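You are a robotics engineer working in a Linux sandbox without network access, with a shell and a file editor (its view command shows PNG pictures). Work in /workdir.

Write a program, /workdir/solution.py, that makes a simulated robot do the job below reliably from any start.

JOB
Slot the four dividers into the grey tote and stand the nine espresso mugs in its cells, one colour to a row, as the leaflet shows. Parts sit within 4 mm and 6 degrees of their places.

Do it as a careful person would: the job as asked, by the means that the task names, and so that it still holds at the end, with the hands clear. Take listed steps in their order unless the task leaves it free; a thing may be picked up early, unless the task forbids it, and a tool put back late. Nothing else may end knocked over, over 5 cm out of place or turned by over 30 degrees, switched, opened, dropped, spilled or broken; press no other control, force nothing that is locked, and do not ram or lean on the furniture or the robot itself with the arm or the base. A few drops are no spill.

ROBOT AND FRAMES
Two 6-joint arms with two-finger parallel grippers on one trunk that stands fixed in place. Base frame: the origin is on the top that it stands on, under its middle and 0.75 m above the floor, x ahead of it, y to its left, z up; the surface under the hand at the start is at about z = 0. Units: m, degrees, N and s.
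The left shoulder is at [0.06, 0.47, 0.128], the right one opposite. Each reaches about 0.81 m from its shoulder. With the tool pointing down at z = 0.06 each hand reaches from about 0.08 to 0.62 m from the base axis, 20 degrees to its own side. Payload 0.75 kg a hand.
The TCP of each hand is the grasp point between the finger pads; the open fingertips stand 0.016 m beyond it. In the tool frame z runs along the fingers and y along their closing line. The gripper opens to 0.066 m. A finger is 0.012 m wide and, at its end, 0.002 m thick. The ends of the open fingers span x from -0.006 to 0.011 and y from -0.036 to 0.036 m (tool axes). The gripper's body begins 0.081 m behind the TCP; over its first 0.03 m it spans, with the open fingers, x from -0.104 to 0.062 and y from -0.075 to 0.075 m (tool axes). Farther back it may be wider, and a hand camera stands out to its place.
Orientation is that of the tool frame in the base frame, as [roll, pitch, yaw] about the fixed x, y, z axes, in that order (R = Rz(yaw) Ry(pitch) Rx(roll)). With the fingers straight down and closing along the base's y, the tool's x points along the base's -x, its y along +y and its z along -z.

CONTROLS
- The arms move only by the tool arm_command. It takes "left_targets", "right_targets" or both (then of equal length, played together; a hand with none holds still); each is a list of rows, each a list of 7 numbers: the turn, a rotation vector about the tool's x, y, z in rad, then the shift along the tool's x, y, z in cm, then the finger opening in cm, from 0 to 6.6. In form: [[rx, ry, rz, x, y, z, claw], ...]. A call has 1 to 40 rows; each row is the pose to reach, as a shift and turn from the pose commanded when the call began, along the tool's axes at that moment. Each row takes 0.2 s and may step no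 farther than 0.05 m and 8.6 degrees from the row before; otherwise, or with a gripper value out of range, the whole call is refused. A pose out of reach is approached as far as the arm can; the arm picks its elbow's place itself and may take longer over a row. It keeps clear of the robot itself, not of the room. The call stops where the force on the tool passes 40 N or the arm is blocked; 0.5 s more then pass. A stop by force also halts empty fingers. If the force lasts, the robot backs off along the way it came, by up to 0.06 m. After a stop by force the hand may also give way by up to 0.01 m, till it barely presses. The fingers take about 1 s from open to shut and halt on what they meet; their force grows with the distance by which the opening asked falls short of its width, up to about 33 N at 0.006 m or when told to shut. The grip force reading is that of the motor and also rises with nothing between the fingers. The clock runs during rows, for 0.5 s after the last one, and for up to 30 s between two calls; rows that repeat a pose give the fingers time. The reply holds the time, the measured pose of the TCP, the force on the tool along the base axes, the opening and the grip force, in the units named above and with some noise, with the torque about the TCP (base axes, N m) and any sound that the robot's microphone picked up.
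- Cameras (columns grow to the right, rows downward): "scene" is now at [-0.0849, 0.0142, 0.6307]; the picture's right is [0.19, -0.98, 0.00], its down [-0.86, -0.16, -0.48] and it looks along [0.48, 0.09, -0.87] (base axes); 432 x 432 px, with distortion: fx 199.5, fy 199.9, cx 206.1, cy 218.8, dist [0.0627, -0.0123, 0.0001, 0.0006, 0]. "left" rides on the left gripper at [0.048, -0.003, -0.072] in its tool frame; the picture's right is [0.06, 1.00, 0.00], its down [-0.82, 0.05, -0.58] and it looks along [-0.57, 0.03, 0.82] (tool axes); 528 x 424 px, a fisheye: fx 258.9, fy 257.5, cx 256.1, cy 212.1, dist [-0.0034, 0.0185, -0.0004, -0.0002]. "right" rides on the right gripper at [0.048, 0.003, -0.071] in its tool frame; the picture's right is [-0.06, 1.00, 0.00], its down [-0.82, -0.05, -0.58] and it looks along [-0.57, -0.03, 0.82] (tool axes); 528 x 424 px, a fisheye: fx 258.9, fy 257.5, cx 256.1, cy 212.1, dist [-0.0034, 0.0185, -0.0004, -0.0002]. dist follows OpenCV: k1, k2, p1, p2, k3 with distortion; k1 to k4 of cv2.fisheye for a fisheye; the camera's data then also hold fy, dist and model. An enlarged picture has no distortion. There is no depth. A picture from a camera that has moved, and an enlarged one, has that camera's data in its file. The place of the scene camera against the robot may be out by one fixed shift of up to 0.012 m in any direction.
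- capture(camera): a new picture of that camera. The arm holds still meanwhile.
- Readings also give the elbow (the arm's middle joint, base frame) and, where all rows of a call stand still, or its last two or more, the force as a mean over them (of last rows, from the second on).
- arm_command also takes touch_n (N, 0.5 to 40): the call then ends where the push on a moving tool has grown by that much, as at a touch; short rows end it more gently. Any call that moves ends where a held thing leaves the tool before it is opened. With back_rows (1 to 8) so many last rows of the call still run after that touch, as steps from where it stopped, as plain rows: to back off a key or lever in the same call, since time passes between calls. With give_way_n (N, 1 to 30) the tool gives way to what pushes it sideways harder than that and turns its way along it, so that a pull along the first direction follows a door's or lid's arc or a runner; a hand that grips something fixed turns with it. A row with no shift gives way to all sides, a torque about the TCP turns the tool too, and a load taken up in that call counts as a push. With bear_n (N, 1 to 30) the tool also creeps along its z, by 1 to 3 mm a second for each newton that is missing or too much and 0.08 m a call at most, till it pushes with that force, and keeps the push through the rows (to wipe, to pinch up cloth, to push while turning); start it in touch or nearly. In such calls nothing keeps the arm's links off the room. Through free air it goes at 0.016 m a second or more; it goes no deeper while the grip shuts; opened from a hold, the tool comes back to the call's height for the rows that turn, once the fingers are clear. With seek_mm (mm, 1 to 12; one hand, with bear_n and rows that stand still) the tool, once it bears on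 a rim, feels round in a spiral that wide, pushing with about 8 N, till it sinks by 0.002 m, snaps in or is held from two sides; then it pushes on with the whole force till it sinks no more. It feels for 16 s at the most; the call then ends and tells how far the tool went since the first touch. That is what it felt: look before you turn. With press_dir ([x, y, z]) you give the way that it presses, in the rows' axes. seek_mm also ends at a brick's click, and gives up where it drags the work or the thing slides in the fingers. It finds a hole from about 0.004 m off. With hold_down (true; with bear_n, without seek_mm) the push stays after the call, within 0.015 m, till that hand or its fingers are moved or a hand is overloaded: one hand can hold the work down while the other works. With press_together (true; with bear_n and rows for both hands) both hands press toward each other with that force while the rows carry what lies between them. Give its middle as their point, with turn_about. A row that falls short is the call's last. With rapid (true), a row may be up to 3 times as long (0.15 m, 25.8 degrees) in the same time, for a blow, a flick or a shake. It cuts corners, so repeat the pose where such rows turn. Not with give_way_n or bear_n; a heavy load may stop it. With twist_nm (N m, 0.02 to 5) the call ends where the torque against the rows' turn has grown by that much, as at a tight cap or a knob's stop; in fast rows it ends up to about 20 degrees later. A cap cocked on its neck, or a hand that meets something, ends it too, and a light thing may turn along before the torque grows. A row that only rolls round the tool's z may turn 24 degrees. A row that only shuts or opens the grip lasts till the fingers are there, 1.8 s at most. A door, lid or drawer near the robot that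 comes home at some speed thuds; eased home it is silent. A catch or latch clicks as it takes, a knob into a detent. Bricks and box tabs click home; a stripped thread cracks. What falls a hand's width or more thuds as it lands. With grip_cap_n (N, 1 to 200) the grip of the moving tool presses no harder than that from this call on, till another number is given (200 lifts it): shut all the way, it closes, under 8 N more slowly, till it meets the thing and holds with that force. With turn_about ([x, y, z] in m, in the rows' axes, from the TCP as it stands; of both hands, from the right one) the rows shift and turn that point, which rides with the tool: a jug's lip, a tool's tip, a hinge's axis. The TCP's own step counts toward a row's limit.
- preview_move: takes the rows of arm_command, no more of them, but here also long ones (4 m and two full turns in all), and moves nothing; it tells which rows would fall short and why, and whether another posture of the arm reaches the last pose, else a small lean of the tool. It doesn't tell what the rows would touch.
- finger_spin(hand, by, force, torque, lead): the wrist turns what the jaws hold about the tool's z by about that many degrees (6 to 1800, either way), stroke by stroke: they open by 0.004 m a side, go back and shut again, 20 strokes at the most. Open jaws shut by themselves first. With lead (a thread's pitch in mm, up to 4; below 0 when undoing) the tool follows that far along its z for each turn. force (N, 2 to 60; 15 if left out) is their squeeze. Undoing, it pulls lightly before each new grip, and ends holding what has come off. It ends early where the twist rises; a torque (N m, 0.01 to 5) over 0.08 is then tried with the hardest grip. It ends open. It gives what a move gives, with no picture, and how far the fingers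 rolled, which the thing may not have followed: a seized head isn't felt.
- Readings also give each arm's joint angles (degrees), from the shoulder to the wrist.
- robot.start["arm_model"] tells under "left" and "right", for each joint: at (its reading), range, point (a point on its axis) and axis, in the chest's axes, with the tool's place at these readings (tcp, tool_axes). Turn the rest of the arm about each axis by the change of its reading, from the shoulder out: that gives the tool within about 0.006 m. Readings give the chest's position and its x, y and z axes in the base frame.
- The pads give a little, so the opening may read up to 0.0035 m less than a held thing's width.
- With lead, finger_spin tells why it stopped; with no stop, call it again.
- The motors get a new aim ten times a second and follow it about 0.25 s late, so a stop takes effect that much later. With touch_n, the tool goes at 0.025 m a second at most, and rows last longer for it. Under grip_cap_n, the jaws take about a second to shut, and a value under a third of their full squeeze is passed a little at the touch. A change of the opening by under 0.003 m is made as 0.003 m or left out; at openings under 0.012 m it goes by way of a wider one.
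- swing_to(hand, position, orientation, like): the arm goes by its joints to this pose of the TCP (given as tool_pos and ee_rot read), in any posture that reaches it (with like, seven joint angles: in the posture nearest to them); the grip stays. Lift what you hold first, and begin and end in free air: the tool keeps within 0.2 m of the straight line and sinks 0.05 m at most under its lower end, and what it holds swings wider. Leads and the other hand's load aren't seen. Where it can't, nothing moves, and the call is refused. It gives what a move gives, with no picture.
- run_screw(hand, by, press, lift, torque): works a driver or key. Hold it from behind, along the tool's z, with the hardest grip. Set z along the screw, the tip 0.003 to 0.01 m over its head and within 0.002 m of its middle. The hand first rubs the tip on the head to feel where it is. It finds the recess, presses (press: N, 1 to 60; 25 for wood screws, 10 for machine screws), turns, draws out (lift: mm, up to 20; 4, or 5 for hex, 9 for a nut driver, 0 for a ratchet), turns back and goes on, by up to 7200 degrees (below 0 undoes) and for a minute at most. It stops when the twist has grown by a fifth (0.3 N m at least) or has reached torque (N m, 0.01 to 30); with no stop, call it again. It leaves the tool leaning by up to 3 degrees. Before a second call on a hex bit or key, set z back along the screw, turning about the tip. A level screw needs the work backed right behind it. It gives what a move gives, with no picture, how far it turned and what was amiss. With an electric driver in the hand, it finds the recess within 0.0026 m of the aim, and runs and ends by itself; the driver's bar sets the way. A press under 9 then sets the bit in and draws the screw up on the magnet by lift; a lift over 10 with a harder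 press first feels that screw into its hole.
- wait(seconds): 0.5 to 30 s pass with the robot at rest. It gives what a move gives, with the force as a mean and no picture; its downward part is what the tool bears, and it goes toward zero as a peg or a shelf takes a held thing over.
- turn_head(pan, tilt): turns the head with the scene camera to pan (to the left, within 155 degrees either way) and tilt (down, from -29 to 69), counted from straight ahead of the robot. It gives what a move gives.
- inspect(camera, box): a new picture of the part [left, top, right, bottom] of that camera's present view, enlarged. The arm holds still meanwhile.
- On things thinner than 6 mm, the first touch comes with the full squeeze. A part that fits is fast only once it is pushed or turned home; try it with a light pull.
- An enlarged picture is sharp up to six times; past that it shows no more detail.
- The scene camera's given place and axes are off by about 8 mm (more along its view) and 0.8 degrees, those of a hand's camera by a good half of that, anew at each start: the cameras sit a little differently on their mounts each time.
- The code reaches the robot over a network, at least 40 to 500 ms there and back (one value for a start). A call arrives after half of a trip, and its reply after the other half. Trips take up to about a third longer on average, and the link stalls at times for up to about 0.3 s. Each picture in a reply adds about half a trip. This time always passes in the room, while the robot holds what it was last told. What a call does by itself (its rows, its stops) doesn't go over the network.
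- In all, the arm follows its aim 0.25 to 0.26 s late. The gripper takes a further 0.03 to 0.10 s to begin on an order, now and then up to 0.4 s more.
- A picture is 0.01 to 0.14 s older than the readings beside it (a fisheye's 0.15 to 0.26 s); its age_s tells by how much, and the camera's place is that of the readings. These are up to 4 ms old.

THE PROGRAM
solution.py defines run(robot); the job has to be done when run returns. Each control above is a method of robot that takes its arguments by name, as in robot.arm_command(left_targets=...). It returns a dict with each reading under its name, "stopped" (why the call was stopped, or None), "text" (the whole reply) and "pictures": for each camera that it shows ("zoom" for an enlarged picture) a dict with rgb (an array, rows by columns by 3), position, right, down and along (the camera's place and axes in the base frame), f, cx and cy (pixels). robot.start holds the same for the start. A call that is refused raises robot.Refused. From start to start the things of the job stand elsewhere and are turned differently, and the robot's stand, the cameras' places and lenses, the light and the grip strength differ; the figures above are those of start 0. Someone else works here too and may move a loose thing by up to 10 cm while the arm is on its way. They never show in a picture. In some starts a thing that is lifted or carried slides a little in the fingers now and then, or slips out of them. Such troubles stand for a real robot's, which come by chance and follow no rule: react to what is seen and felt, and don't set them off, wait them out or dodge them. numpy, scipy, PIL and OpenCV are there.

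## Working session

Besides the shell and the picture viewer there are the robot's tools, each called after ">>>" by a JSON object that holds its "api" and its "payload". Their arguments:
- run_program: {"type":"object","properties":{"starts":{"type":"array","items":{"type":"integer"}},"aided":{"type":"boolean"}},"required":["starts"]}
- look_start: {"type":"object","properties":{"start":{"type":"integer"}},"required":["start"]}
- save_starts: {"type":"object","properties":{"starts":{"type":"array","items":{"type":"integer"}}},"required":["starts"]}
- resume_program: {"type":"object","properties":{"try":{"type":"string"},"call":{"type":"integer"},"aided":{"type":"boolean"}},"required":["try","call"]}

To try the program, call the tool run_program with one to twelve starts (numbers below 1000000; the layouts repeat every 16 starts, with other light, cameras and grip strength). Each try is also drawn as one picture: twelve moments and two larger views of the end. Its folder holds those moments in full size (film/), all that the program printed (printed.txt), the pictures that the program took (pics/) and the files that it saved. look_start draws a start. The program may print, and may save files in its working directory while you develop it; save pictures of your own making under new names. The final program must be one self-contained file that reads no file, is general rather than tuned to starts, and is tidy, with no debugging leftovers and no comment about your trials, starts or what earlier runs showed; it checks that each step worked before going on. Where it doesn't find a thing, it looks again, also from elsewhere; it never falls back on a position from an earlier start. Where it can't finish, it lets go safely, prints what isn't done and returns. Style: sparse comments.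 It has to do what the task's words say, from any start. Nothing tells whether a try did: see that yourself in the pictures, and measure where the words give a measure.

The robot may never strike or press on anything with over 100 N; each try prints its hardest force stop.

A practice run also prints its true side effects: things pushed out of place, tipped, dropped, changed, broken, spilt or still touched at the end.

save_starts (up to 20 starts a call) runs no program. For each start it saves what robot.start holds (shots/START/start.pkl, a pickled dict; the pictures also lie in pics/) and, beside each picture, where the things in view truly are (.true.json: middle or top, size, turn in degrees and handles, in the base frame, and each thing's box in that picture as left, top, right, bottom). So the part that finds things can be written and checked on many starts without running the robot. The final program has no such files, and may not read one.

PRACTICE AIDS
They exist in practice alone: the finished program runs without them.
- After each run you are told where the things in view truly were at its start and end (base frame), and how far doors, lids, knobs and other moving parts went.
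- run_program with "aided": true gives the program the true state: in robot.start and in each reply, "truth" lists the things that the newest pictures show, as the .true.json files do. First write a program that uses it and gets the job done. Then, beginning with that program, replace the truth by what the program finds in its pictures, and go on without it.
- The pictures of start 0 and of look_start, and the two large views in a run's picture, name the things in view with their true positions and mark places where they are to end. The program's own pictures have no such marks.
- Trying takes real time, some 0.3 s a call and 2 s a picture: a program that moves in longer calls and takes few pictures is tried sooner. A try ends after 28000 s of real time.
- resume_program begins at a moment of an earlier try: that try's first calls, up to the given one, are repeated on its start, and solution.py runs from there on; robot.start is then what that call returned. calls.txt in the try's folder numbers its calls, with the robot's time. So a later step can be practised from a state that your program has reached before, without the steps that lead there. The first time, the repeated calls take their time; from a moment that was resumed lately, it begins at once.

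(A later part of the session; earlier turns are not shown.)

View /workdir/tmp/a.png

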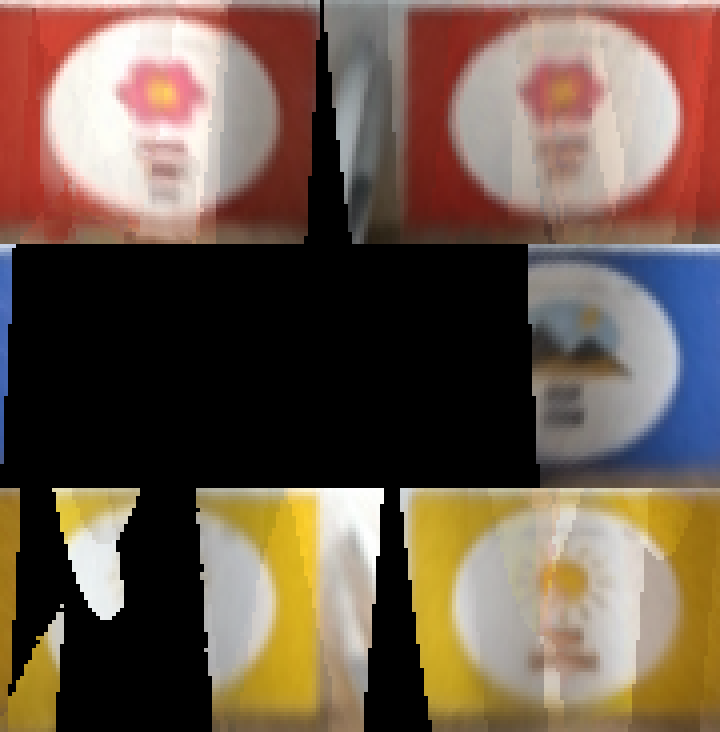

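```bash
cd /workdir && wc -l src/*.py dev/*.py && cat src/a_core.py src/b_fit.py
```

```text
    96 src/a_core.py
   195 src/b_fit.py
   180 src/c_shapes.py
   124 src/c_spot.py
   273 src/d_arm.py
   216 src/e_world.py
   580 src/f_job.py
    11 dev/calls.py
    10 dev/crop.py
   122 dev/e1.py
     2 dev/e2.py
   431 dev/e3.py
     4 dev/ed.py
    52 dev/exp2.py
    53 dev/exp3.py
    25 dev/exp4.py
    25 dev/exp5.py
    32 dev/fits.py
    26 dev/judge.py
    31 dev/kin0.py
    11 dev/lagdata.py
    18 dev/lib.py
    22 dev/logs.py
   129 dev/logwrap.py
    21 dev/t1.py
    23 dev/t10.py
    24 dev/t11.py
    17 dev/t12.py
    25 dev/t13.py
    21 dev/t14.py
    22 dev/t15.py
    32 dev/t16.py
    22 dev/t17.py
    21 dev/t18.py
    14 dev/t19.py
    28 dev/t2.py
    19 dev/t20.py
    25 dev/t21.py
    43 dev/t22.py
    35 dev/t23.py
    19 dev/t24.py
    17 dev/t25.py
    21 dev/t26.py
    42 dev/t3.py
    48 dev/t4.py
    28 dev/t5.py
     5 dev/t6.py
    25 dev/t7.py
     8 dev/t8.py
    12 dev/t9.py
    26 dev/tplan.py
  3311 total
"""Slots four dividers into the tote, then stands nine mugs in its cells."""
from collections import namedtuple

import cv2
import numpy as np
from scipy.spatial.transform import Rotation

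X, Y, Z = np.eye(3)
DEG = np.pi / 180

# Tote frame: origin under its middle, x along the long side, y towards the blue row.
TOTE = np.array([.245, .227, .056])
WALL, FLOOR = .004, .006
PITCH = np.array([.080, .074])
ROWS = (('blue', 1), ('yellow', 0), ('red', -1))
MUG_OFFSET, HANDLE_TURN = np.array([-.0038, -.0031]), 39.5 * DEG

# Divider frame: origin at the middle of its top edge, x along it.
LENGTH = {'long': .235, 'short': .217}
BOARD_T, BOARD_H, RACK_TOP = .003, .046, .051

# Mug frame: origin at the middle of its rim, x towards the handle.
MUG_R, MUG_H = .028, .060


def rot(v):
    return cv2.Rodrigues(np.array(v, float))[0]


def rotvec(R):
    return Rotation.from_matrix(R).as_rotvec()


def pose(p=(0, 0, 0), R=np.eye(3)):
    T = np.eye(4)
    T[:3, :3], T[:3, 3] = R, p
    return T


def flat(x, y, z, yaw=0.):
    return pose((x, y, z), rot(Z * yaw))


def inv(T):
    return pose(-T[:3, :3].T @ T[:3, 3], T[:3, :3].T)


def apply(T, P):
    return np.asarray(P) @ T[:3, :3].T + T[:3, 3]


def nudged(T, twist):
    return pose(T[:3, 3] + twist[:3], rot(twist[3:]) @ T[:3, :3])


def raised(T, dz):
    return pose(T[:3, 3] + Z * dz, T[:3, :3])


def gap(A, B):
    """The shift and turn, in base axes, that take pose A to pose B."""
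    return np.r_[B[:3, 3] - A[:3, 3], rotvec(B[:3, :3] @ A[:3, :3].T)]


def yaw_of(T):
    return np.arctan2(T[1, 0], T[0, 0])


def wrap(a, period=2 * np.pi):
    return (a + period / 2) % period - period / 2


def norm(v):
    return np.linalg.norm(v, axis=-1)


def unit(v):
    return v / np.maximum(norm(v), 1e-12)[..., None]


def lattice(low, high, counts=(2, 2, 2)):
    ticks = [np.linspace(*span) for span in zip(low, high, counts)]
    return np.stack(np.meshgrid(*ticks), -1).reshape(-1, 3)


def outside_box(P, low, high):
    d = np.maximum(np.asarray(low) - P, P - high)
    return norm(np.maximum(d, 0)) + np.minimum(d.max(-1), 0)


def spread(shift, turn, axes=np.eye(3)):
    """Square root of a pose covariance from deviations (m, degrees) along the given axes."""
    s = np.r_[np.broadcast_to(shift, 3), np.broadcast_to(turn, 3) * DEG]
    return (np.kron(np.eye(2), axes) * s)[:, s > 0]


class Body:
    """A pose to be fitted: a guess and the square root of its covariance."""

    def __init__(self, T, root=np.zeros((6, 0)), shape=None):
        self.shape = shape
        self.reset(T, root)

    def reset(self, T, root=np.zeros((6, 0))):
        self.T, self.guess, self.root = T.copy(), T.copy(), root
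        self.cov = root @ root.T
        return self


class View(Body):
    """A picture and the pose of the camera that took it."""

    def __init__(self, pic):
        axes = Rotation.from_matrix(np.array([pic['right'], pic['down'], pic['along']]).T)
        super().__init__(pose(pic['position'], axes.as_matrix()))
        self.told = self.T.copy()
        self.rgb = np.asarray(pic['rgb'])
        self.log = np.log(cv2.GaussianBlur(self.rgb.astype(np.float32), (0, 0), .6) + 12)
        self.focal = np.array([pic['f'], pic.get('fy', pic['f'])])
        self.centre = np.array([pic['cx'], pic['cy']]) - .5
        self.fisheye = pic.get('model') == 'fisheye'
        self.dist = np.asarray(pic.get('dist', np.zeros(5)))
        h, w = self.rgb.shape[:2]
        self.free = np.zeros((h, w), np.uint8)
        self.free[2:-2, 2:-2] = 1
        if self.fisheye:
            v, u = np.mgrid[:h, :w]
            self.free[np.hypot(u - self.centre[0], v - self.centre[1]) > 1.06 * self.focal[0]] = 0

    def lens(self, C):
        k = self.dist
        if self.fisheye:
            r = np.maximum(norm(C[..., :2]), 1e-9)
            t = np.minimum(np.arctan2(r, C[..., 2]), 1.7)
            xy = C[..., :2] * (t * np.polyval([*k[::-1], 1], t * t) / r)[..., None]
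        else:
            xy = C[..., :2] / np.maximum(C[..., 2:], 1e-3)
            r2 = np.minimum((xy ** 2).sum(-1, keepdims=True), 4)
            xy = xy * (1 + k[0] * r2 + k[1] * r2 ** 2 + 2 * (xy @ k[[3, 2]])[..., None]) + r2 * k[[3, 2]]
        return xy * self.focal + self.centre

    def project(self, P):
        return self.lens(apply(inv(self.T), P))

    def sample(self, image, uv):
        m = np.clip(uv, -9, 9999).astype(np.float32).reshape(-1, uv.shape[-2], 2)
        out = cv2.remap(image, m, None, cv2.INTER_LINEAR)
        return out.reshape(uv.shape[:-1] + image.shape[2:])

    def block(self, corners, margin):
        """Marks the picture of a convex solid as hidden."""
        C = apply(inv(self.T), corners)
        t = np.linspace(0, 1, 9)[:, None, None, None]
        C = (C[None, :, None] * t + C[None, None] * (1 - t)).reshape(-1, 3)
        C = C[C[:, 2] > .003]
        if len(C):
            hull = cv2.convexHull(np.clip(self.lens(C), -5000, 5000).astype(np.int32))
            cv2.fillConvexPoly(self.free, hull, 0)
            cv2.polylines(self.free, [hull], True, 0, 2 * margin)


# Cues: how log red, green and blue change on leaving a shape across its outline.
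BLUISH = np.array([1., 0, -1])
BROWNISH = -BLUISH
BRIGHT = -np.ones(3) / 3
WHITISH = np.array([0, -.3, -.7])
DARK = -BRIGHT
ANY = np.zeros(3)


def edge(P, along, out, cue, radius=0., weight=1.):
    """Edge samples as rows: point, direction, outward side, cue, rounding radius, weight."""
    rows = np.empty((len(P), 14))
    rows[:, :3], rows[:, 3:6], rows[:, 6:9], rows[:, 9:12] = P, along, out, cue
    rows[:, 12], rows[:, 13] = radius, weight
    return rows


def line(a, b, out, cue, radius=0., weight=1., step=.006):
    a, b = np.asarray(a, float), np.asarray(b, float)
    n = max(2, int(norm(b - a) / step))
    return edge(a + (b - a) * (np.arange(n)[:, None] + .5) / n, unit(b - a), out, cue, radius, weight)


def behind_box(eye, P, low, high):
    d = eye - P
    d[np.abs(d) < 1e-9] = 1e-9
    a, b = (np.asarray(low) - P) / d, (np.asarray(high) - P) / d
    enter, leave = np.minimum(a, b).max(1), np.maximum(a, b).min(1)
    return (enter < leave) & (leave > .003 / norm(d)) & (enter < 1)


class Matches:
    """Image edges found across the outline of one body in one view."""

    def __init__(self, view, body, others, reach):
        self.view, self.body = view, body
        eye = view.T[:3, 3]
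        E = body.shape.edges(apply(inv(body.T), eye))
        P, R = apply(body.T, E[:, :3]), body.T[:3, :3]
        along, ray = E[:, 3:6] @ R.T, unit(P - eye)
        side = unit(np.cross(along, ray))
        side *= np.sign((side * (E[:, 6:9] @ R.T)).sum(1))[:, None]
        P = P + side * E[:, 12:13]
        uv = view.project(P)
        keep = view.sample(view.free, uv) > 0
        keep &= ((P - eye) @ view.T[:3, 2] > .01) & (norm(np.cross(along, ray)) > .2)
        for other in others:
            if other is not body:
                back = inv(other.T)
                keep &= ~other.shape.hides(apply(back, eye), apply(back, P))
        P, E, uv, along, side = (a[keep] for a in (P, E, uv, along, side))
        self.count, self.P, self.uv, self.weight = len(P), P, uv, E[:, 13]
        if not self.count:
            return
        D = np.stack([(view.project(P + 1e-5 * a) - uv) / 1e-5 for a in np.eye(3)], -1)
        tangent = unit(np.einsum('nij,nj->ni', D, along))
        normal = tangent[:, ::-1] * [1, -1]
        normal *= np.sign(np.einsum('ni,nij,nj->n', normal, D, side))[:, None]
        g = np.einsum('ni,nij->nj', normal, D)
        self.normal = normal
        self.jac = {body: np.c_[g, np.cross(P - body.T[:3, 3], g)] @ body.root,
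                    view: -np.c_[g, np.cross(P - eye, g)] @ view.root}
        self.noise = np.hypot(.45, .00025 * norm(g))
        sway = np.sqrt(sum((j ** 2).sum(1) for j in self.jac.values()))
        span = int(np.clip(reach * sway.max() + 4 * self.noise.max(), 5, 70))
        steps = np.arange(-span - 2, span + 3)
        grid = uv[:, None] + steps[:, None] * normal[:, None]
        profile = sum(view.sample(view.log, grid + k * tangent[:, None]) for k in (-1.5, 0, 1.5)) / 3
        slope = profile[:, 2:] - profile[:, :-2]
        cue = E[:, 9:12]
        slope = np.where(cue.any(1)[:, None], np.einsum('nsc,nc->ns', slope, cue), norm(slope) / 1.7)
        a, b, c = slope[:, :-2], slope[:, 1:-1], slope[:, 2:]
        peak = (b > a) & (b >= c) & (b > .02) & (view.sample(view.free, grid[:, 2:-2]) > 0)
        score = np.where(peak, b * b / (b * b + .08 ** 2), 0)
        place = steps[2:-2] + (a - c) / np.minimum(2 * (a - 2 * b + c), -1e-9) * peak
        best = np.argsort(-score, 1)[:, :6]
        self.score, self.place = np.take_along_axis(score, best, 1), np.take_along_axis(place, best, 1)


def align(pairs, others=(), starts=60):
    """Fits the poses of views and bodies to image edges; gives each pair's (share matched, samples)."""
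    movers = list(dict.fromkeys(b for pair in pairs for b in pair))
    cuts = np.cumsum([0] + [b.root.shape[1] for b in movers])
    part = {b: slice(i, j) for b, i, j in zip(movers, cuts, cuts[1:])}
    solids = list(dict.fromkeys([body for _, body in pairs] + list(others)))
    n, rng = cuts[-1], np.random.default_rng(0)
    z = np.zeros(n)
    result = {pair: (0., 0) for pair in pairs}
    for b in movers:
        b.T = b.guess.copy()
    for reach, tries in ((3., starts), (.5, starts // 3), (0, 1), (0, 1)):
        found = [m for m in (Matches(*pair, solids, reach) for pair in pairs) if m.count]
        if not found:
            break
        J = np.zeros((sum(m.count for m in found), n))
        ends = np.cumsum([0] + [m.count for m in found])
        for m, i, j in zip(found, ends, ends[1:]):
            for b, block in m.jac.items():
                J[i:j, part[b]] = block
        place, score, noise, weight = (np.concatenate([getattr(m, k) for m in found])
                                       for k in ('place', 'score', 'noise', 'weight'))
        dz = rng.normal(size=(tries * 12, n)) * reach / 3
        dz[0] = 0

        def fitness(dz, blur):
            r = place - (dz @ J.T)[..., None]
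            w = score * np.exp(-.5 * (r / blur[:, None]) ** 2)
            return w.max(2) @ weight - ((z + dz) ** 2).sum(1), r, w

        wide = reach * norm(J) / 10
        dz = dz[np.argsort(-fitness(dz, 2 * noise + wide)[0])[:tries]] if tries > 1 else dz[:1]
        for k in (1, 1, .7, .5, .35, .2, .1, 0, 0):
            blur = 1.5 * noise + k * (wide + noise)
            _, r, w = fitness(dz, blur)
            w *= (weight / blur ** 2)[:, None] / (w.sum(2, keepdims=True) + .15)
            H = (J.T * w.sum(2)[:, None]) @ J + np.eye(n)
            dz = dz + np.linalg.solve(H, ((w * r).sum(2) @ J - z - dz)[..., None])[..., 0]
        value, _, w = fitness(dz, 1.5 * noise)
        k = np.argmax(value)
        z = z + dz[k]
        cov = np.linalg.inv(H[k])
        for b in movers:
            b.T = nudged(b.guess, b.root @ z[part[b]])
            b.cov = b.root @ cov[part[b], part[b]] @ b.root.T
        result = {pair: (0., 0) for pair in pairs}
        for m, i, j in zip(found, ends, ends[1:]):
            result[m.view, m.body] = (np.average(w[k, i:j].max(1), weights=m.weight), m.count)
    return result
```

```bash
cd /workdir && cat src/c_shapes.py src/c_spot.py
```

```text
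class ToteShape:
    ROUND = .0015

    def edges(self, eye):
        rows = []
        for axis, across in ((0, 1), (1, 0)):
            half = np.eye(3)[across] * (TOTE[across] / 2 - .007)
            for out in np.eye(3)[axis] * [[1], [-1]]:
                mid = out * (TOTE[axis] / 2 - self.ROUND)
                if eye @ out < TOTE[axis] / 2:
                    mid, side = mid + Z * (TOTE[2] - self.ROUND), out + Z
                else:
                    mid, side = mid + Z * self.ROUND, out - Z
                rows.append(line(mid - half, mid + half, side, BLUISH, self.ROUND))
        return np.vstack(rows)

    def walls(self):
        for axis in (0, 1):
            for sign in (1, -1):
                low, high = TOTE * [-.5, -.5, 0], TOTE * [.5, .5, 1]
                low[axis], high[axis] = sorted((sign * TOTE[axis] / 2, sign * (TOTE[axis] / 2 - WALL)))
                yield low, high

    def hides(self, eye, P):
        return np.any([behind_box(eye, P, *wall) for wall in self.walls()], 0)

    def distance(self, P):
        return np.min([outside_box(P, *wall) for wall in self.walls()], 0)


class BoardShape:
    CHAMFER, NOTCH = .003, .002

    def __init__(self, kind):
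        self.kind, self.half = kind, LENGTH[kind] / 2
        self.notch = PITCH[0 if kind == 'long' else 1] / 2
        self.cue = np.array([-1.3, 0, .7]) if kind == 'long' else BRIGHT
        self.box = (-self.half, -BOARD_T / 2, -BOARD_H), (self.half, BOARD_T / 2, 0)
        self.hull = lattice(*self.box, (12, 1, 2)) * [1, 0, 1]

    def edges(self, eye):
        near = Y * np.copysign(BOARD_T / 2, eye[1])
        end, mouth, low = self.half - self.CHAMFER, self.NOTCH + self.CHAMFER, -Z * BOARD_H
        whole = [(-end, end)]
        parts = [(-end, -self.notch - mouth), (mouth - self.notch, self.notch - mouth), (self.notch + mouth, end)]
        top, bottom = (parts, whole) if self.kind == 'long' else (whole, parts)
        facing, astride = abs(eye[1]) / norm(eye) > .12, abs(eye[1]) < BOARD_T / 2
        rows = [line(X * a - near, X * b - near, -near, self.cue, step=.004) for a, b in top]
        if facing or astride:
            rows += [line(X * a + near, X * b + near, near, self.cue, weight=.5, step=.004) for a, b in top]
        if not astride:
            rows += [line(X * a + near + low, X * b + near + low, near - Z * .001, ANY if facing else self.cue,
                          weight=.6) for a, b in bottom]
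        for s in (1, -1):
            tip, drop = s * X * self.half - Z * self.CHAMFER, low + 2 * Z * self.CHAMFER
            if facing:
                p = tip + (-near if s * eye[0] > self.half else near)
                rows.append(line(p, p + drop, s * X, ANY, step=.003))
                z = (-.005, -.021) if self.kind == 'long' else (-.025, -.041)
                for t in (1, -1):
                    p = X * (s * self.notch + t * self.NOTCH)
                    p = p + (-near if t * (p[0] - eye[0]) > 0 else near)
                    rows.append(line(p + Z * z[0], p + Z * z[1], -t * X, ANY, step=.004, weight=.6))
            else:
                if s * eye[0] > self.half + .02:
                    rows += [line(tip + d, tip + d + drop, d, self.cue, step=.004) for d in (near, -near)]
                    tip = tip + drop
                rows.append(line(tip - near / 2, tip + near / 2, s * X - Z * (s * eye[0] > self.half + .02) * 2,
                                 self.cue, weight=2))
        return np.vstack(rows)

    def hides(self, eye, P):
        return behind_box(eye, P, *self.box)

    def distance(self, P):
        return outside_box(P, *self.box)


def ring(n):
    a = (np.arange(n) + .5) * 2 * np.pi / n
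    return np.c_[np.cos(a), np.sin(a), 0 * a]


class MugShape:
    INNER, OUTER, LIP = .0235, .028, .0005
    HANDLE_AT, HANDLE_SIZE, HANDLE_R = np.array([.0312, 0, -.029]), np.array([.0111, 0, .0178]), .0034

    hull = np.vstack([ring(8) * MUG_R, ring(8) * MUG_R - Z * MUG_H, [.045, 0, -.04]])

    def __init__(self, *drawn):
        self.drawn = drawn or ('rings', 'handle')

    def handle_line(self, n):
        a = np.linspace(-.9, 1.25, n)[:, None]
        return (self.HANDLE_AT + (X * np.cos(a) + Z * np.sin(a)) * self.HANDLE_SIZE,
                unit((Z * np.cos(a) - X * np.sin(a)) * self.HANDLE_SIZE))

    def rings(self, eye):
        out = ring(40)
        along, near = np.cross(Z, out), out @ eye > MUG_R + .004
        foot = (near & (out[:, 0] < .9)) | (eye[2] < -MUG_H)
        rows = [edge(out[foot] * MUG_R - Z * MUG_H, along[foot], out[foot], ANY, weight=.4)]
        if eye[2] < .012:
            return rows + [edge(out[near] * self.OUTER + Z * self.LIP, along[near], Z, ANY, .001)]
        return rows + [edge(out * self.INNER + Z * self.LIP, along, -out, BRIGHT),
                       edge(out * self.OUTER + Z * self.LIP, along, out, BRIGHT, weight=.7)]

    def sides(self, eye):
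        turn = np.arccos(min(1, MUG_R / norm(eye[:2])))
        outs = [rot(Z * a) @ unit(eye * [1, 1, 0]) for a in (turn, -turn)]
        return [line(out * MUG_R, out * MUG_R - Z * MUG_H, out, ANY, step=.004) for out in outs]

    def handle(self, eye):
        P, along = self.handle_line(12)
        seen = ~self.hides(eye, P, .002)
        side = np.cross(along, eye - P)[seen]
        return [edge(P[seen], along[seen], s * side, WHITISH, self.HANDLE_R) for s in (1, -1)]

    def edges(self, eye):
        return np.vstack([rows for name in self.drawn for rows in getattr(self, name)(eye)])

    def hides(self, eye, P, margin=.0005):
        d = eye - P
        dz = np.where(np.abs(d[:, 2]) < 1e-9, 1e-9, d[:, 2])
        t = np.sort(np.clip((np.array([[-MUG_H], [0]]) - P[:, 2]) / dz, 0, 1), 0)
        closest = np.clip(-(P * d)[:, :2].sum(1) / np.maximum((d[:, :2] ** 2).sum(1), 1e-12), *t)
        return (t[1] > t[0]) & (norm((P + d * closest[:, None])[:, :2]) < MUG_R + margin)

    def distance(self, P):
        body = outside_box(np.c_[norm(P[:, :2]), P[:, 2]], (-MUG_R, -MUG_H), (MUG_R, 0))
        return np.minimum(body, outside_box(P, (0, -.004, -.05), (.046, .004, -.009)))


class LeafletShape:
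    """The leaning sheet; origin at the middle of its foot, x away from the reader."""
    HALF, TOP = .21, np.array([.153, 0, .265])

    def edges(self, eye):
        a, b = Y * self.HALF, -Y * self.HALF
        return np.vstack([line(a, b, -self.TOP, WHITISH, step=.015),
                          line(a + self.TOP, b + self.TOP, self.TOP, BRIGHT, step=.015, weight=.5)]
                         + [line(p, p + self.TOP, p, BRIGHT, step=.008) for p in (a, b)])

    def hides(self, eye, P):
        return np.zeros(len(P), bool)

    def distance(self, P):
        face = P @ unit(np.cross(self.TOP, Y))
        return np.maximum(face, outside_box(P, (0, -self.HALF, 0), (.2, self.HALF, self.TOP[2]))) - .004


class FingerShape:
    """Outline of both fingers in the tool frame, as the hand camera sees it."""
    LINES = (((9.1, 1.5, 14), (17.6, 18.4, -27), X, .002), ((4.2, 0, 16), (-2.6, 0, 16), Z - Y, .001),
             ((-2.1, 0, 13), (-19.3, 4.2, -42), -X - Y, .003))
    TIP = [[9.5, 0, 16], [9.5, 1.5, 16], [-2.5, 0, 16], [-2.5, 1.5, 16], [-23, 4, -53], [-23, 24, -53],
           [21, 24, -42], [21, 4, -42]]
    ROOT = [[x, y, z] for x, z in ((27, -45), (26, -57), (21, -72), (-23, -53), (-23, -81)) for y in (4, 25)]

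    def __init__(self, opening):
        self.opening = opening

    def place(self, mm, sign):
        return (np.array(mm) / 1000 + Y * self.opening / 2) * [1, sign, 1]

    def edges(self, eye):
        return np.vstack([line(self.place(a, s), self.place(b, s), out * [1, s, 1], DARK, step=step)
                          for a, b, out, step in self.LINES for s in (1, -1)])

    def solids(self):
        return [self.place(part, s) for part in (self.TIP, self.ROOT) for s in (1, -1)]

    def cloud(self):
        mm = []
        for z in (16, 12, 8, 4, 0, -6, -12, -20, -30, -42, -57, -72):
            up = min(16 - z, 62)
            mm += [(x, y, z) for x in np.linspace(-3 - .3 * up, 9.5 + .2 * up, 3) for y in (0, 2 + .39 * up)]
        return np.vstack([self.place(mm, s) for s in (1, -1)])


def plan_of(view, z, centre, half, step):
    """The log picture resampled on a level square, with its points and which of them are in view."""
    ticks = np.arange(-half, half + step / 2, step)
    P = np.stack(np.broadcast_arrays(centre[0] + ticks[:, None], centre[1] + ticks, z), -1)
    uv = view.project(P)
    seen = (view.sample(view.free, uv) > 0) & ((P - view.T[:3, 3]) @ view.T[:3, 2] > .01)
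    return view.sample(view.log, uv), P, seen


def peaks(score, floor, radius, limit):
    top = cv2.dilate(score.astype(np.float32), np.ones((2 * radius + 1,) * 2, np.uint8))
    found, kept = np.argwhere((score.astype(np.float32) >= top) & (score > floor)), []
    for at in sorted(map(tuple, found), key=lambda k: -score[k]):
        if len(kept) < limit and all(np.abs(np.subtract(at, k)).max() > radius for k in kept):
            kept.append(at)
    return kept


def spot_outline(view, shape, centre, half, yaws, limit=6):
    """Rough poses of a large shape on the table, best first, from its blurred outline."""
    step = .008
    scale = view.focal[0] / norm(np.r_[centre[:2], 0] - view.T[:3, 3])
    blur = max(1., .6 * step * scale)
    soft = cv2.GaussianBlur(view.log, (0, 0), blur)
    slopes = [np.gradient(soft, axis=a) * 2.5 * blur * view.free[..., None] for a in (1, 0)]
    ticks = np.arange(-half, half + step / 2, step)
    shifts = np.stack(np.broadcast_arrays(ticks[:, None], ticks, 0.), -1)
    scores = []
    for yaw in yaws:
        T = flat(*centre[:2], 0, yaw)
        E = shape.edges(apply(inv(T), view.T[:3, 3]))
        E = E[::max(1, len(E) // 45)]
        P = apply(T, E[:, :3])
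        uv = view.project(P)
        normal = unit(view.project(P + E[:, 3:6] @ T[:3, :3].T * 1e-4) - uv)[:, ::-1] * [1, -1]
        normal *= np.sign((normal * (view.project(P + E[:, 6:9] @ T[:3, :3].T * 1e-4) - uv)).sum(1))[:, None]
        uv = view.project(shifts[:, :, None] + P)
        slope = sum((view.sample(s, uv) * (E[:, 9:12] * n[:, None])).sum(-1) for s, n in zip(slopes, normal.T))
        slope = np.maximum(slope, 0)
        scores.append((slope / (slope + .15)) @ E[:, 13] / E[:, 13].sum())
    scores = np.array(scores)
    found = [(scores[(k, *at)], flat(*(centre[:2] + shifts[at][:2]), 0, yaws[k]))
             for k in range(len(yaws)) for at in peaks(scores[k], .2, 3, 2)]
    return [T for _, T in sorted(found, key=lambda f: -f[0])[:limit]]


def mug_colour(log):
    """Which mug colour most of these log pixels have, if any."""
    rg, gb = log[..., 0] - log[..., 1], log[..., 1] - log[..., 2]
    votes = {'blue': rg + gb < -.35, 'red': (rg > .5) & (gb < .5 * rg), 'yellow': (gb > .6) & (gb > 1.6 * rg)}
    best = max(votes, key=lambda c: votes[c].mean())
    return best if votes[best].mean() > .45 else None


def spot_mugs(view, centre, half, z=MUG_H):
    """Rough rim centres and colours of upright mugs: white rings round a coloured inside."""
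    step = .002
    log, P, seen = plan_of(view, z, centre, half, step)
    white = log.min(2)
    wide = cv2.dilate(white, np.ones((2, 2), np.uint8))
    total, count = np.zeros(white.shape), np.zeros(white.shape)
    for d in ring(20)[:, :2] / step:
        rim, inside = (tuple(-np.round(d * r).astype(int)) for r in (.0255, .017))
        ok = np.roll(seen, rim, (0, 1)) & np.roll(seen, inside, (0, 1))
        total += ok * np.clip((np.roll(wide, rim, (0, 1)) - np.roll(white, inside, (0, 1))) / .9, -1, 1)
        count += ok
    found = []
    for at in peaks(cv2.GaussianBlur(total / np.maximum(count, 15), (0, 0), .7), .55, 12, 30):
        uv = view.project(P[at] + np.vstack([ring(16) * r for r in (.008, .013, .018)]))
        colour = mug_colour(view.sample(view.log, uv))
        if colour:
            found.append((P[at], colour))
    return found


def handle_votes(view, mug, others):
    """Evidence for each of 90 turns of the handle about the mug's axis: a pale line, darker on both sides."""
    shape, eye = mug.shape, view.T[:3, 3]
    P, along = shape.handle_line(10)
    turns = np.array([mug.T[:3, :3] @ rot(Z * a) for a in np.arange(90) * 4 * DEG])
    P = (np.einsum('aij,nj->ani', turns, P) + mug.T[:3, 3]).reshape(-1, 3)
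    side = unit(np.cross(np.einsum('aij,nj->ani', turns, along).reshape(-1, 3), eye - P)) * .0058
    uv = [view.project(P + k * side) for k in (0, 1, -1)]
    mid, a, b = (view.sample(view.log, u) for u in uv)
    seen = np.all([view.sample(view.free, u) > 0 for u in uv], 0)
    for other in dict.fromkeys([mug, *others]):
        back = inv(other.T)
        seen &= ~other.shape.hides(apply(back, eye), apply(back, P))
    pale = np.clip(1.5 - np.ptp(mid, axis=1) / .4, 0, 1)
    ridge = [np.clip((mid - flank).mean(1) / .25, 0, 1) for flank in (a, b)]
    return (seen * (pale * (.15 + .85 * ridge[0] * ridge[1]) - .25)).reshape(90, -1).sum(1)


def board_kind(view, T):
    """'long' for a brown top edge, 'short' for a white one, told against the ground round it."""
    along = np.linspace(-.09, .09, 25)[:, None] * X
    top = np.median(view.sample(view.log, view.project(apply(T, along))), 0)
    return 'long' if top[0] - top[2] > .38 else 'short'


def spot_boards(view, centre, half, z=RACK_TOP):
    """Rough poses of dividers standing on edge: pale lines of their length."""
    step = .001
    log, P, seen = plan_of(view, z, centre, half, step)
    red, n = np.ascontiguousarray(log[..., 0]), len(log)
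    found = []
    for angle in np.arange(-90, 90, 1.5):
        M = cv2.getRotationMatrix2D((n / 2 - .5, n / 2 - .5), -angle, 1)
        turned = cv2.blur(cv2.warpAffine(red, M, (n, n)), (1, 5))
        ok = cv2.warpAffine(seen.astype(np.float32), M, (n, n)) > .99
        ok &= np.roll(ok, 4, 1) & np.roll(ok, -4, 1)
        ridge = np.clip((turned - np.maximum(np.roll(turned, 4, 1), np.roll(turned, -4, 1))) / .1, 0, 1) * ok
        ridge = cv2.dilate(ridge, np.ones((1, 3), np.uint8))
        score = 1.6 * cv2.blur(ridge, (1, 222), borderType=0) - .6 * cv2.blur(ridge, (1, 270), borderType=0) * 1.2
        for row, col in peaks(cv2.GaussianBlur(score, (0, 0), 1), .35, 12, 6):
            v, u = cv2.invertAffineTransform(M) @ [col, row, 1]
            found.append((score[row, col], flat(*(P[0, 0, :2] + np.array([u, v]) * step), z, angle * DEG)))
    kept = []
    for _, T in sorted(found, key=lambda f: -f[0]):
        if all(abs(apply(inv(K), T[:3, 3])[1]) > .012 or norm(K[:3, 3] - T[:3, 3]) > .2 for K in kept):
            kept.append(T)
    return kept[:10]
```

```bash
cd /workdir && cat src/d_arm.py
```

```text
OPEN = .066
HAND = (((-.04, -.075, -.125), (.04, .075, -.081)), ((-.104, -.035, -.16), (0, .035, -.081)),
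        ((0, -.025, -.11), (.068, .025, -.062)))
HAND_POINTS = np.vstack([lattice(*box, (3, 3, 2)) for box in HAND])


class Trouble(Exception):
    """A step that did not work out."""


def downward(heading, lean=0.):
    """Tool axes with x towards the heading and the fingers leaning that way from straight down."""
    return rot(Z * heading) @ rot(X * np.pi) @ rot(Y * lean)


def eased(n):
    """Shares of a move, slowing towards the end."""
    t = np.arange(1, int(n) + 1) / int(n)
    return t + t * t - t ** 3


class Arm:
    """One arm, with a running estimate of how its true pose differs from its readings."""
    JOINTS = [0, 1, 3, 4, 5, 6]
    OFFSET, BASE, SAG, LOCAL, MOUNT = slice(0, 6), slice(6, 12), 12, slice(13, 19), slice(19, 25)
    DOUBT = np.r_[np.array([1, 1, 1.5, 2, 2, 2.5]) * DEG, .013, .013, .003, np.array([.3, .3, 1.1, .3]) * DEG,
                  [.001] * 3, [.2 * DEG] * 3, .004, .003, .005, [.35 * DEG] * 3]
    # How far each joint rests from its command: by itself, by friction, per metre of lever, by friction under it.
    LAG = np.radians([[-.02, -.14, -.48, -.03, .08, -.02], [-.13, -.04, -.1, -.2, -.18, -.14],
                      [0, 2.7, 2.65, 9.7, 3.6, 6.8], [0, -1.6, -1.1, 0, 0, 0]])

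    def __init__(self, robot, side):
        self.robot, self.side = robot, side
        start = robot.start
        model, chest = start['arm_model'][side], Z * start['chest position'][2]
        self.zero = np.radians(model['at'])[self.JOINTS]
        self.limits = np.radians(model['range'])[self.JOINTS]
        self.points = np.array(model['point'])[self.JOINTS] + chest
        self.axes = unit(np.array(model['axis'])[self.JOINTS])
        self.home = pose(model['tcp'] + chest, Rotation.from_matrix(np.array(model['tool_axes']).T).as_matrix())
        self.shoulder = self.points[1]
        self.error, self.cov = np.zeros(25), np.diag(self.DOUBT ** 2)
        self.extra_lag, self.push = np.zeros((2, 6)), np.zeros(6)
        self.load, self.held = None, np.eye(4)
        self.q = self.zero
        self.read(start)
        self.command, self.opening = self.reading, OPEN
        self.mount = inv(self.reading) @ View(start['pictures'][side]).told
        self.synced = False

    def chain(self, q):
        T, axes, points = np.eye(4), [], []
        for axis, point, angle in zip(self.axes, self.points, q - self.zero):
            axes.append(T[:3, :3] @ axis)
            points.append(apply(T, point))
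            R = rot(axis * angle)
            T = T @ pose(point - R @ point, R)
        T = T @ self.home
        return T, np.vstack([np.cross(axes, T[:3, 3] - np.array(points)).T, np.transpose(axes)]), np.array(points)

    def model(self, q):
        """True tool pose at these readings, and its derivative by the error terms."""
        e = self.error
        load = np.sin(q[1]) + .5 * np.sin(q[1] + q[2]) - .9
        T, J, _ = self.chain(q + e[self.OFFSET] + np.eye(6)[1] * load * e[self.SAG])
        base = np.eye(6)
        base[:3, 3:] = np.cross(np.eye(3), T[:3, 3]).T
        T = nudged(T, base @ e[self.BASE] + e[self.LOCAL])
        return T, np.c_[J, base, J[:, 1] * load, np.eye(6), np.zeros((6, 6))]

    @property
    def tool(self):
        return self.model(self.q)[0]

    @property
    def camera(self):
        return nudged(self.mount, self.error[self.MOUNT])

    def solve(self, goal, q, forward=None):
        """Joint readings for a pose, or None where it is out of reach."""
        q = np.array(q, float)
        for _ in range(25):
            T, J = (forward or self.model)(q)[:2]
            miss, J = gap(T, goal), J[:, :6]
            if np.abs(miss).max() < 2e-5:
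                return q
            step = np.linalg.solve(J.T @ J + 1e-6 * np.eye(6), J.T @ miss)
            q += step * min(1, .4 / np.abs(step).max())
        return None

    def posture(self, goal, margin=4 * DEG):
        """The elbow-up posture for a pose, or None where it is out of reach or near a joint's limit."""
        out = goal[:3, 3] - .2 * goal[:3, 2] - self.shoulder - self.error[self.BASE][:3]
        if norm(out) > .615:
            return None
        q = np.array([np.arctan2(out[1], out[0]) * self.axes[0, 2], 0, 90 * DEG, 0, 90 * DEG, 0])
        T, J, _ = self.chain(q)
        q[5] = wrap(yaw_of(goal) - yaw_of(T)) * np.sign(J[5, 5])
        q = self.solve(goal, q)
        if q is None:
            return None
        q[5] = wrap(q[5])
        fits = (q > self.limits[:, 0] + margin).all() and (q < self.limits[:, 1] - margin).all()
        return q if fits and q[2] > 28 * DEG else None

    def read(self, reply):
        side, before = self.side, self.q
        axes = Rotation.from_euler('xyz', reply[side + '_ee_rot'], degrees=True).as_matrix()
        self.reading = pose(reply[side + '_tool_pos'], axes)
        self.width = reply[side + '_grip_width']
        rough = np.radians(reply[side + '_joint angles'])[self.JOINTS]
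        q = self.solve(self.reading, rough, self.chain)
        self.q = rough if q is None or np.abs(q - rough).max() > 2 * DEG else q
        keep = np.exp(-norm(self.q - before) / .8)
        fade = np.ones(25)
        fade[self.LOCAL] = keep
        self.error = self.error * fade
        self.cov = self.cov * np.outer(fade, fade) + np.diag((1 - fade ** 2) * self.DOUBT ** 2)

    def aim(self, q, push=0):
        """The pose to command so that the joints come to rest at q after turning the way of push."""
        T, J, joints = self.chain(q)
        lever = np.cross(T[:3, 3] - .12 * T[:3, 2] - joints, J[3:].T)[:, 2]
        weight = 1.09 if self.load and not self.load.board else 1
        rest, friction, sag, drag = self.LAG
        rest, friction = self.extra_lag + (rest + sag * lever * weight, friction + drag * np.abs(lever))
        return self.chain(q - rest - push * friction)[0]

    def resync(self):
        """Sets the commanded pose outright, since rows only count from it."""
        T = self.aim(self.q)
        angles = np.insert(np.degrees(self.q), 2, 0)
        try:
            self.read(self.robot.swing_to(
                hand=self.side, position=T[:3, 3].tolist(), like=angles.tolist(),
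                orientation=Rotation.from_matrix(T[:3, :3]).as_euler('xyz', degrees=True).tolist()))
        except self.robot.Refused:
            return
        self.command, self.synced, self.push = T, True, np.zeros(6)

    def rows(self, poses):
        steps = [inv(self.command) @ T for T in poses]
        return [[*rotvec(D[:3, :3]).tolist(), *(D[:3, 3] * 100).tolist(), self.opening * 100] for D in steps]

    def send(self, poses, **options):
        for i in range(0, len(poses), 16):
            part = poses[i:i + 16]
            reply = self.robot.arm_command(**{self.side + '_targets': self.rows(part)}, **options)
            self.command = part[-1]
            self.read(reply)
            if reply['stopped'] or 'short by' in reply['text']:
                self.command, self.synced = self.aim(self.q), False
                raise Trouble(f"{self.side} arm: {reply['stopped'] or 'fell short'}")

    def follow(self, path, hold=2, learn=True):
        """Moves through joint readings, leading each joint by the lag that its friction causes."""
        poses, last = [], self.q
        for q in path:
            self.push = np.where(np.abs(q - last) > 1e-6, np.clip(self.push + (q - last) / (.04 * DEG), -1, 1), 0)
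            before = poses[-1] if poses else self.command
            d = gap(before, self.aim(q, self.push))
            n = int(max(norm(d[:3]) / .045, norm(d[3:]) / (8.3 * DEG))) + 1
            poses += [nudged(before, d * k / n) for k in range(1, n + 1)]
            last = q
        self.send(poses + poses[-1:] * hold)
        if learn:
            off = np.clip(self.q - last, -.8 * DEG, .8 * DEG) * (np.abs(self.push) == 1)
            self.extra_lag += (.12 * off, .04 * off * self.push)

    def trace(self, poses):
        path = [self.q]
        for T in poses:
            path.append(self.solve(T, path[-1]))
            if path[-1] is None:
                raise Trouble(f'{self.side} arm: out of reach')
        return path[1:]

    def line(self, goal, step=.02, **options):
        """Moves the tool along a straight line, slowing towards the end."""
        start = self.tool
        d = gap(start, goal)
        shares = eased(max(norm(d[:3]) / step, norm(d[3:]) / (6 * DEG)) + 2)
        self.follow(self.trace([nudged(start, d * t) for t in shares]), **options)

    def approach(self, goal):
        """Comes to a pose from a little above, with a run-up in every joint so that none sticks short."""
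        q = self.solve(goal, self.q)
        above = None if q is None else self.solve(raised(goal, .02), q)
        if above is None:
            raise Trouble(f'{self.side} arm: out of reach')
        run = q - above
        run = np.where(np.abs(run) > .8 * DEG, run, .8 * DEG * np.sign(run))
        self.follow([self.q + (q - run - self.q) * t for t in eased(4 + norm(q - run - self.q) / (4 * DEG))],
                    hold=0, learn=False)
        self.follow([q - run * (1 - t) for t in eased(5)])

    def links(self, q):
        """Points along the upper arm, forearm and wrist."""
        T, _, joints = self.chain(q)
        corners = [joints[1], joints[2], joints[4], T[:3, 3] - .15 * T[:3, 2]]
        return [np.linspace(a, b, n) + self.error[self.BASE][:3] for a, b, n in zip(corners, corners[1:], (6, 6, 2))]

    def cloud(self, q, opening=None):
        """Points and radii that cover the arm and what it holds."""
        T = self.model(q)[0]
        parts = [(apply(T, FingerShape(opening or self.width).cloud()), 0),
                 (apply(T, HAND_POINTS), .008),
                 (np.vstack(self.links(q)), .05)]
        if self.load:
            parts.append((apply(T @ self.held, self.load.shape.hull), 0))
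        return np.vstack([P for P, _ in parts]), np.concatenate([np.full(len(P), r) for P, r in parts])

    def own_room(self, q, opening=None):
        """How far the commanded hand stays outside the zone that the robot keeps round the arm's base."""
        T = self.aim(q)
        fingers = FingerShape(opening or self.width).cloud()
        P = apply(T, np.vstack([fingers, HAND_POINTS]))
        P = np.c_[norm(P[:, :2] - self.shoulder[:2]), P[:, 2]]
        return min(outside_box(P[:len(fingers)], -1, (.115, .087)).min(), outside_box(P, -1, (.066, .22)).min())

    def solids(self):
        """Convex solids that cover the arm in a picture."""
        T, cube = self.tool, lattice([-1] * 3, [1] * 3)
        hand = FingerShape(self.width).solids() + [lattice(*box) for box in HAND]
        return ([apply(T, P) for P in hand] + [self.shoulder + cube * [.05, .05, .04] - Z * .06]
                + [np.vstack([P[0] + .038 * cube, P[-1] + .038 * cube]) for P in self.links(self.q)])

    def grip(self, opening):
        self.opening = opening
        self.send([self.command])
        self.send([self.command] * 2)

    def look(self):
        """A picture from the hand camera, with its expected pose and the fingers masked."""
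        view = View(self.robot.capture(camera=self.side)['pictures'][self.side])
        q = self.solve(view.told @ inv(self.mount), self.q, self.chain)
        self.q = self.q if q is None else q
        tool, A = self.model(self.q)
        T = tool @ self.camera
        A[:3] += np.cross(A[3:].T, T[:3, 3] - tool[:3, 3]).T
        A[:, self.MOUNT] = np.kron(np.eye(2), tool[:3, :3])
        noise = spread(.0003, .08)
        view.reset(T, np.linalg.cholesky(A @ self.cov @ A.T + noise @ noise.T))
        view.slope = A
        for solid in FingerShape(self.width).solids():
            view.block(apply(tool, solid), 4)
        return view

    def learn(self, view):
        """Takes a fitted camera pose into the error estimate."""
        before = view.root @ view.root.T
        gain = self.cov @ view.slope.T @ np.linalg.inv(before)
        self.error = self.error + gain @ gap(view.guess, view.T)
        self.cov = self.cov - gain @ (before - view.cov) @ gain.T

    def doubt_place(self):
        self.cov[self.LOCAL, self.LOCAL] += np.diag(self.DOUBT[self.LOCAL] ** 2)

    def find_mount(self):
        """Finds where the camera sits on the hand from the outline of the open fingers."""
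        self.read(self.robot.wait(seconds=1))
        view = View(self.robot.capture(camera=self.side)['pictures'][self.side])
        self.mount = inv(self.reading) @ view.told
        view.reset(self.mount, np.diag(self.DOUBT[self.MOUNT]))
        fingers = Body(np.eye(4), shape=FingerShape(OPEN))
        if align([(view, fingers)], starts=120)[view, fingers][0] < .65:
            return False
        view.slope = np.eye(25)[self.MOUNT]
        view.cov = view.cov + np.diag([.0003] * 3 + [0] * 3) ** 2
        self.learn(view)
        return True
```

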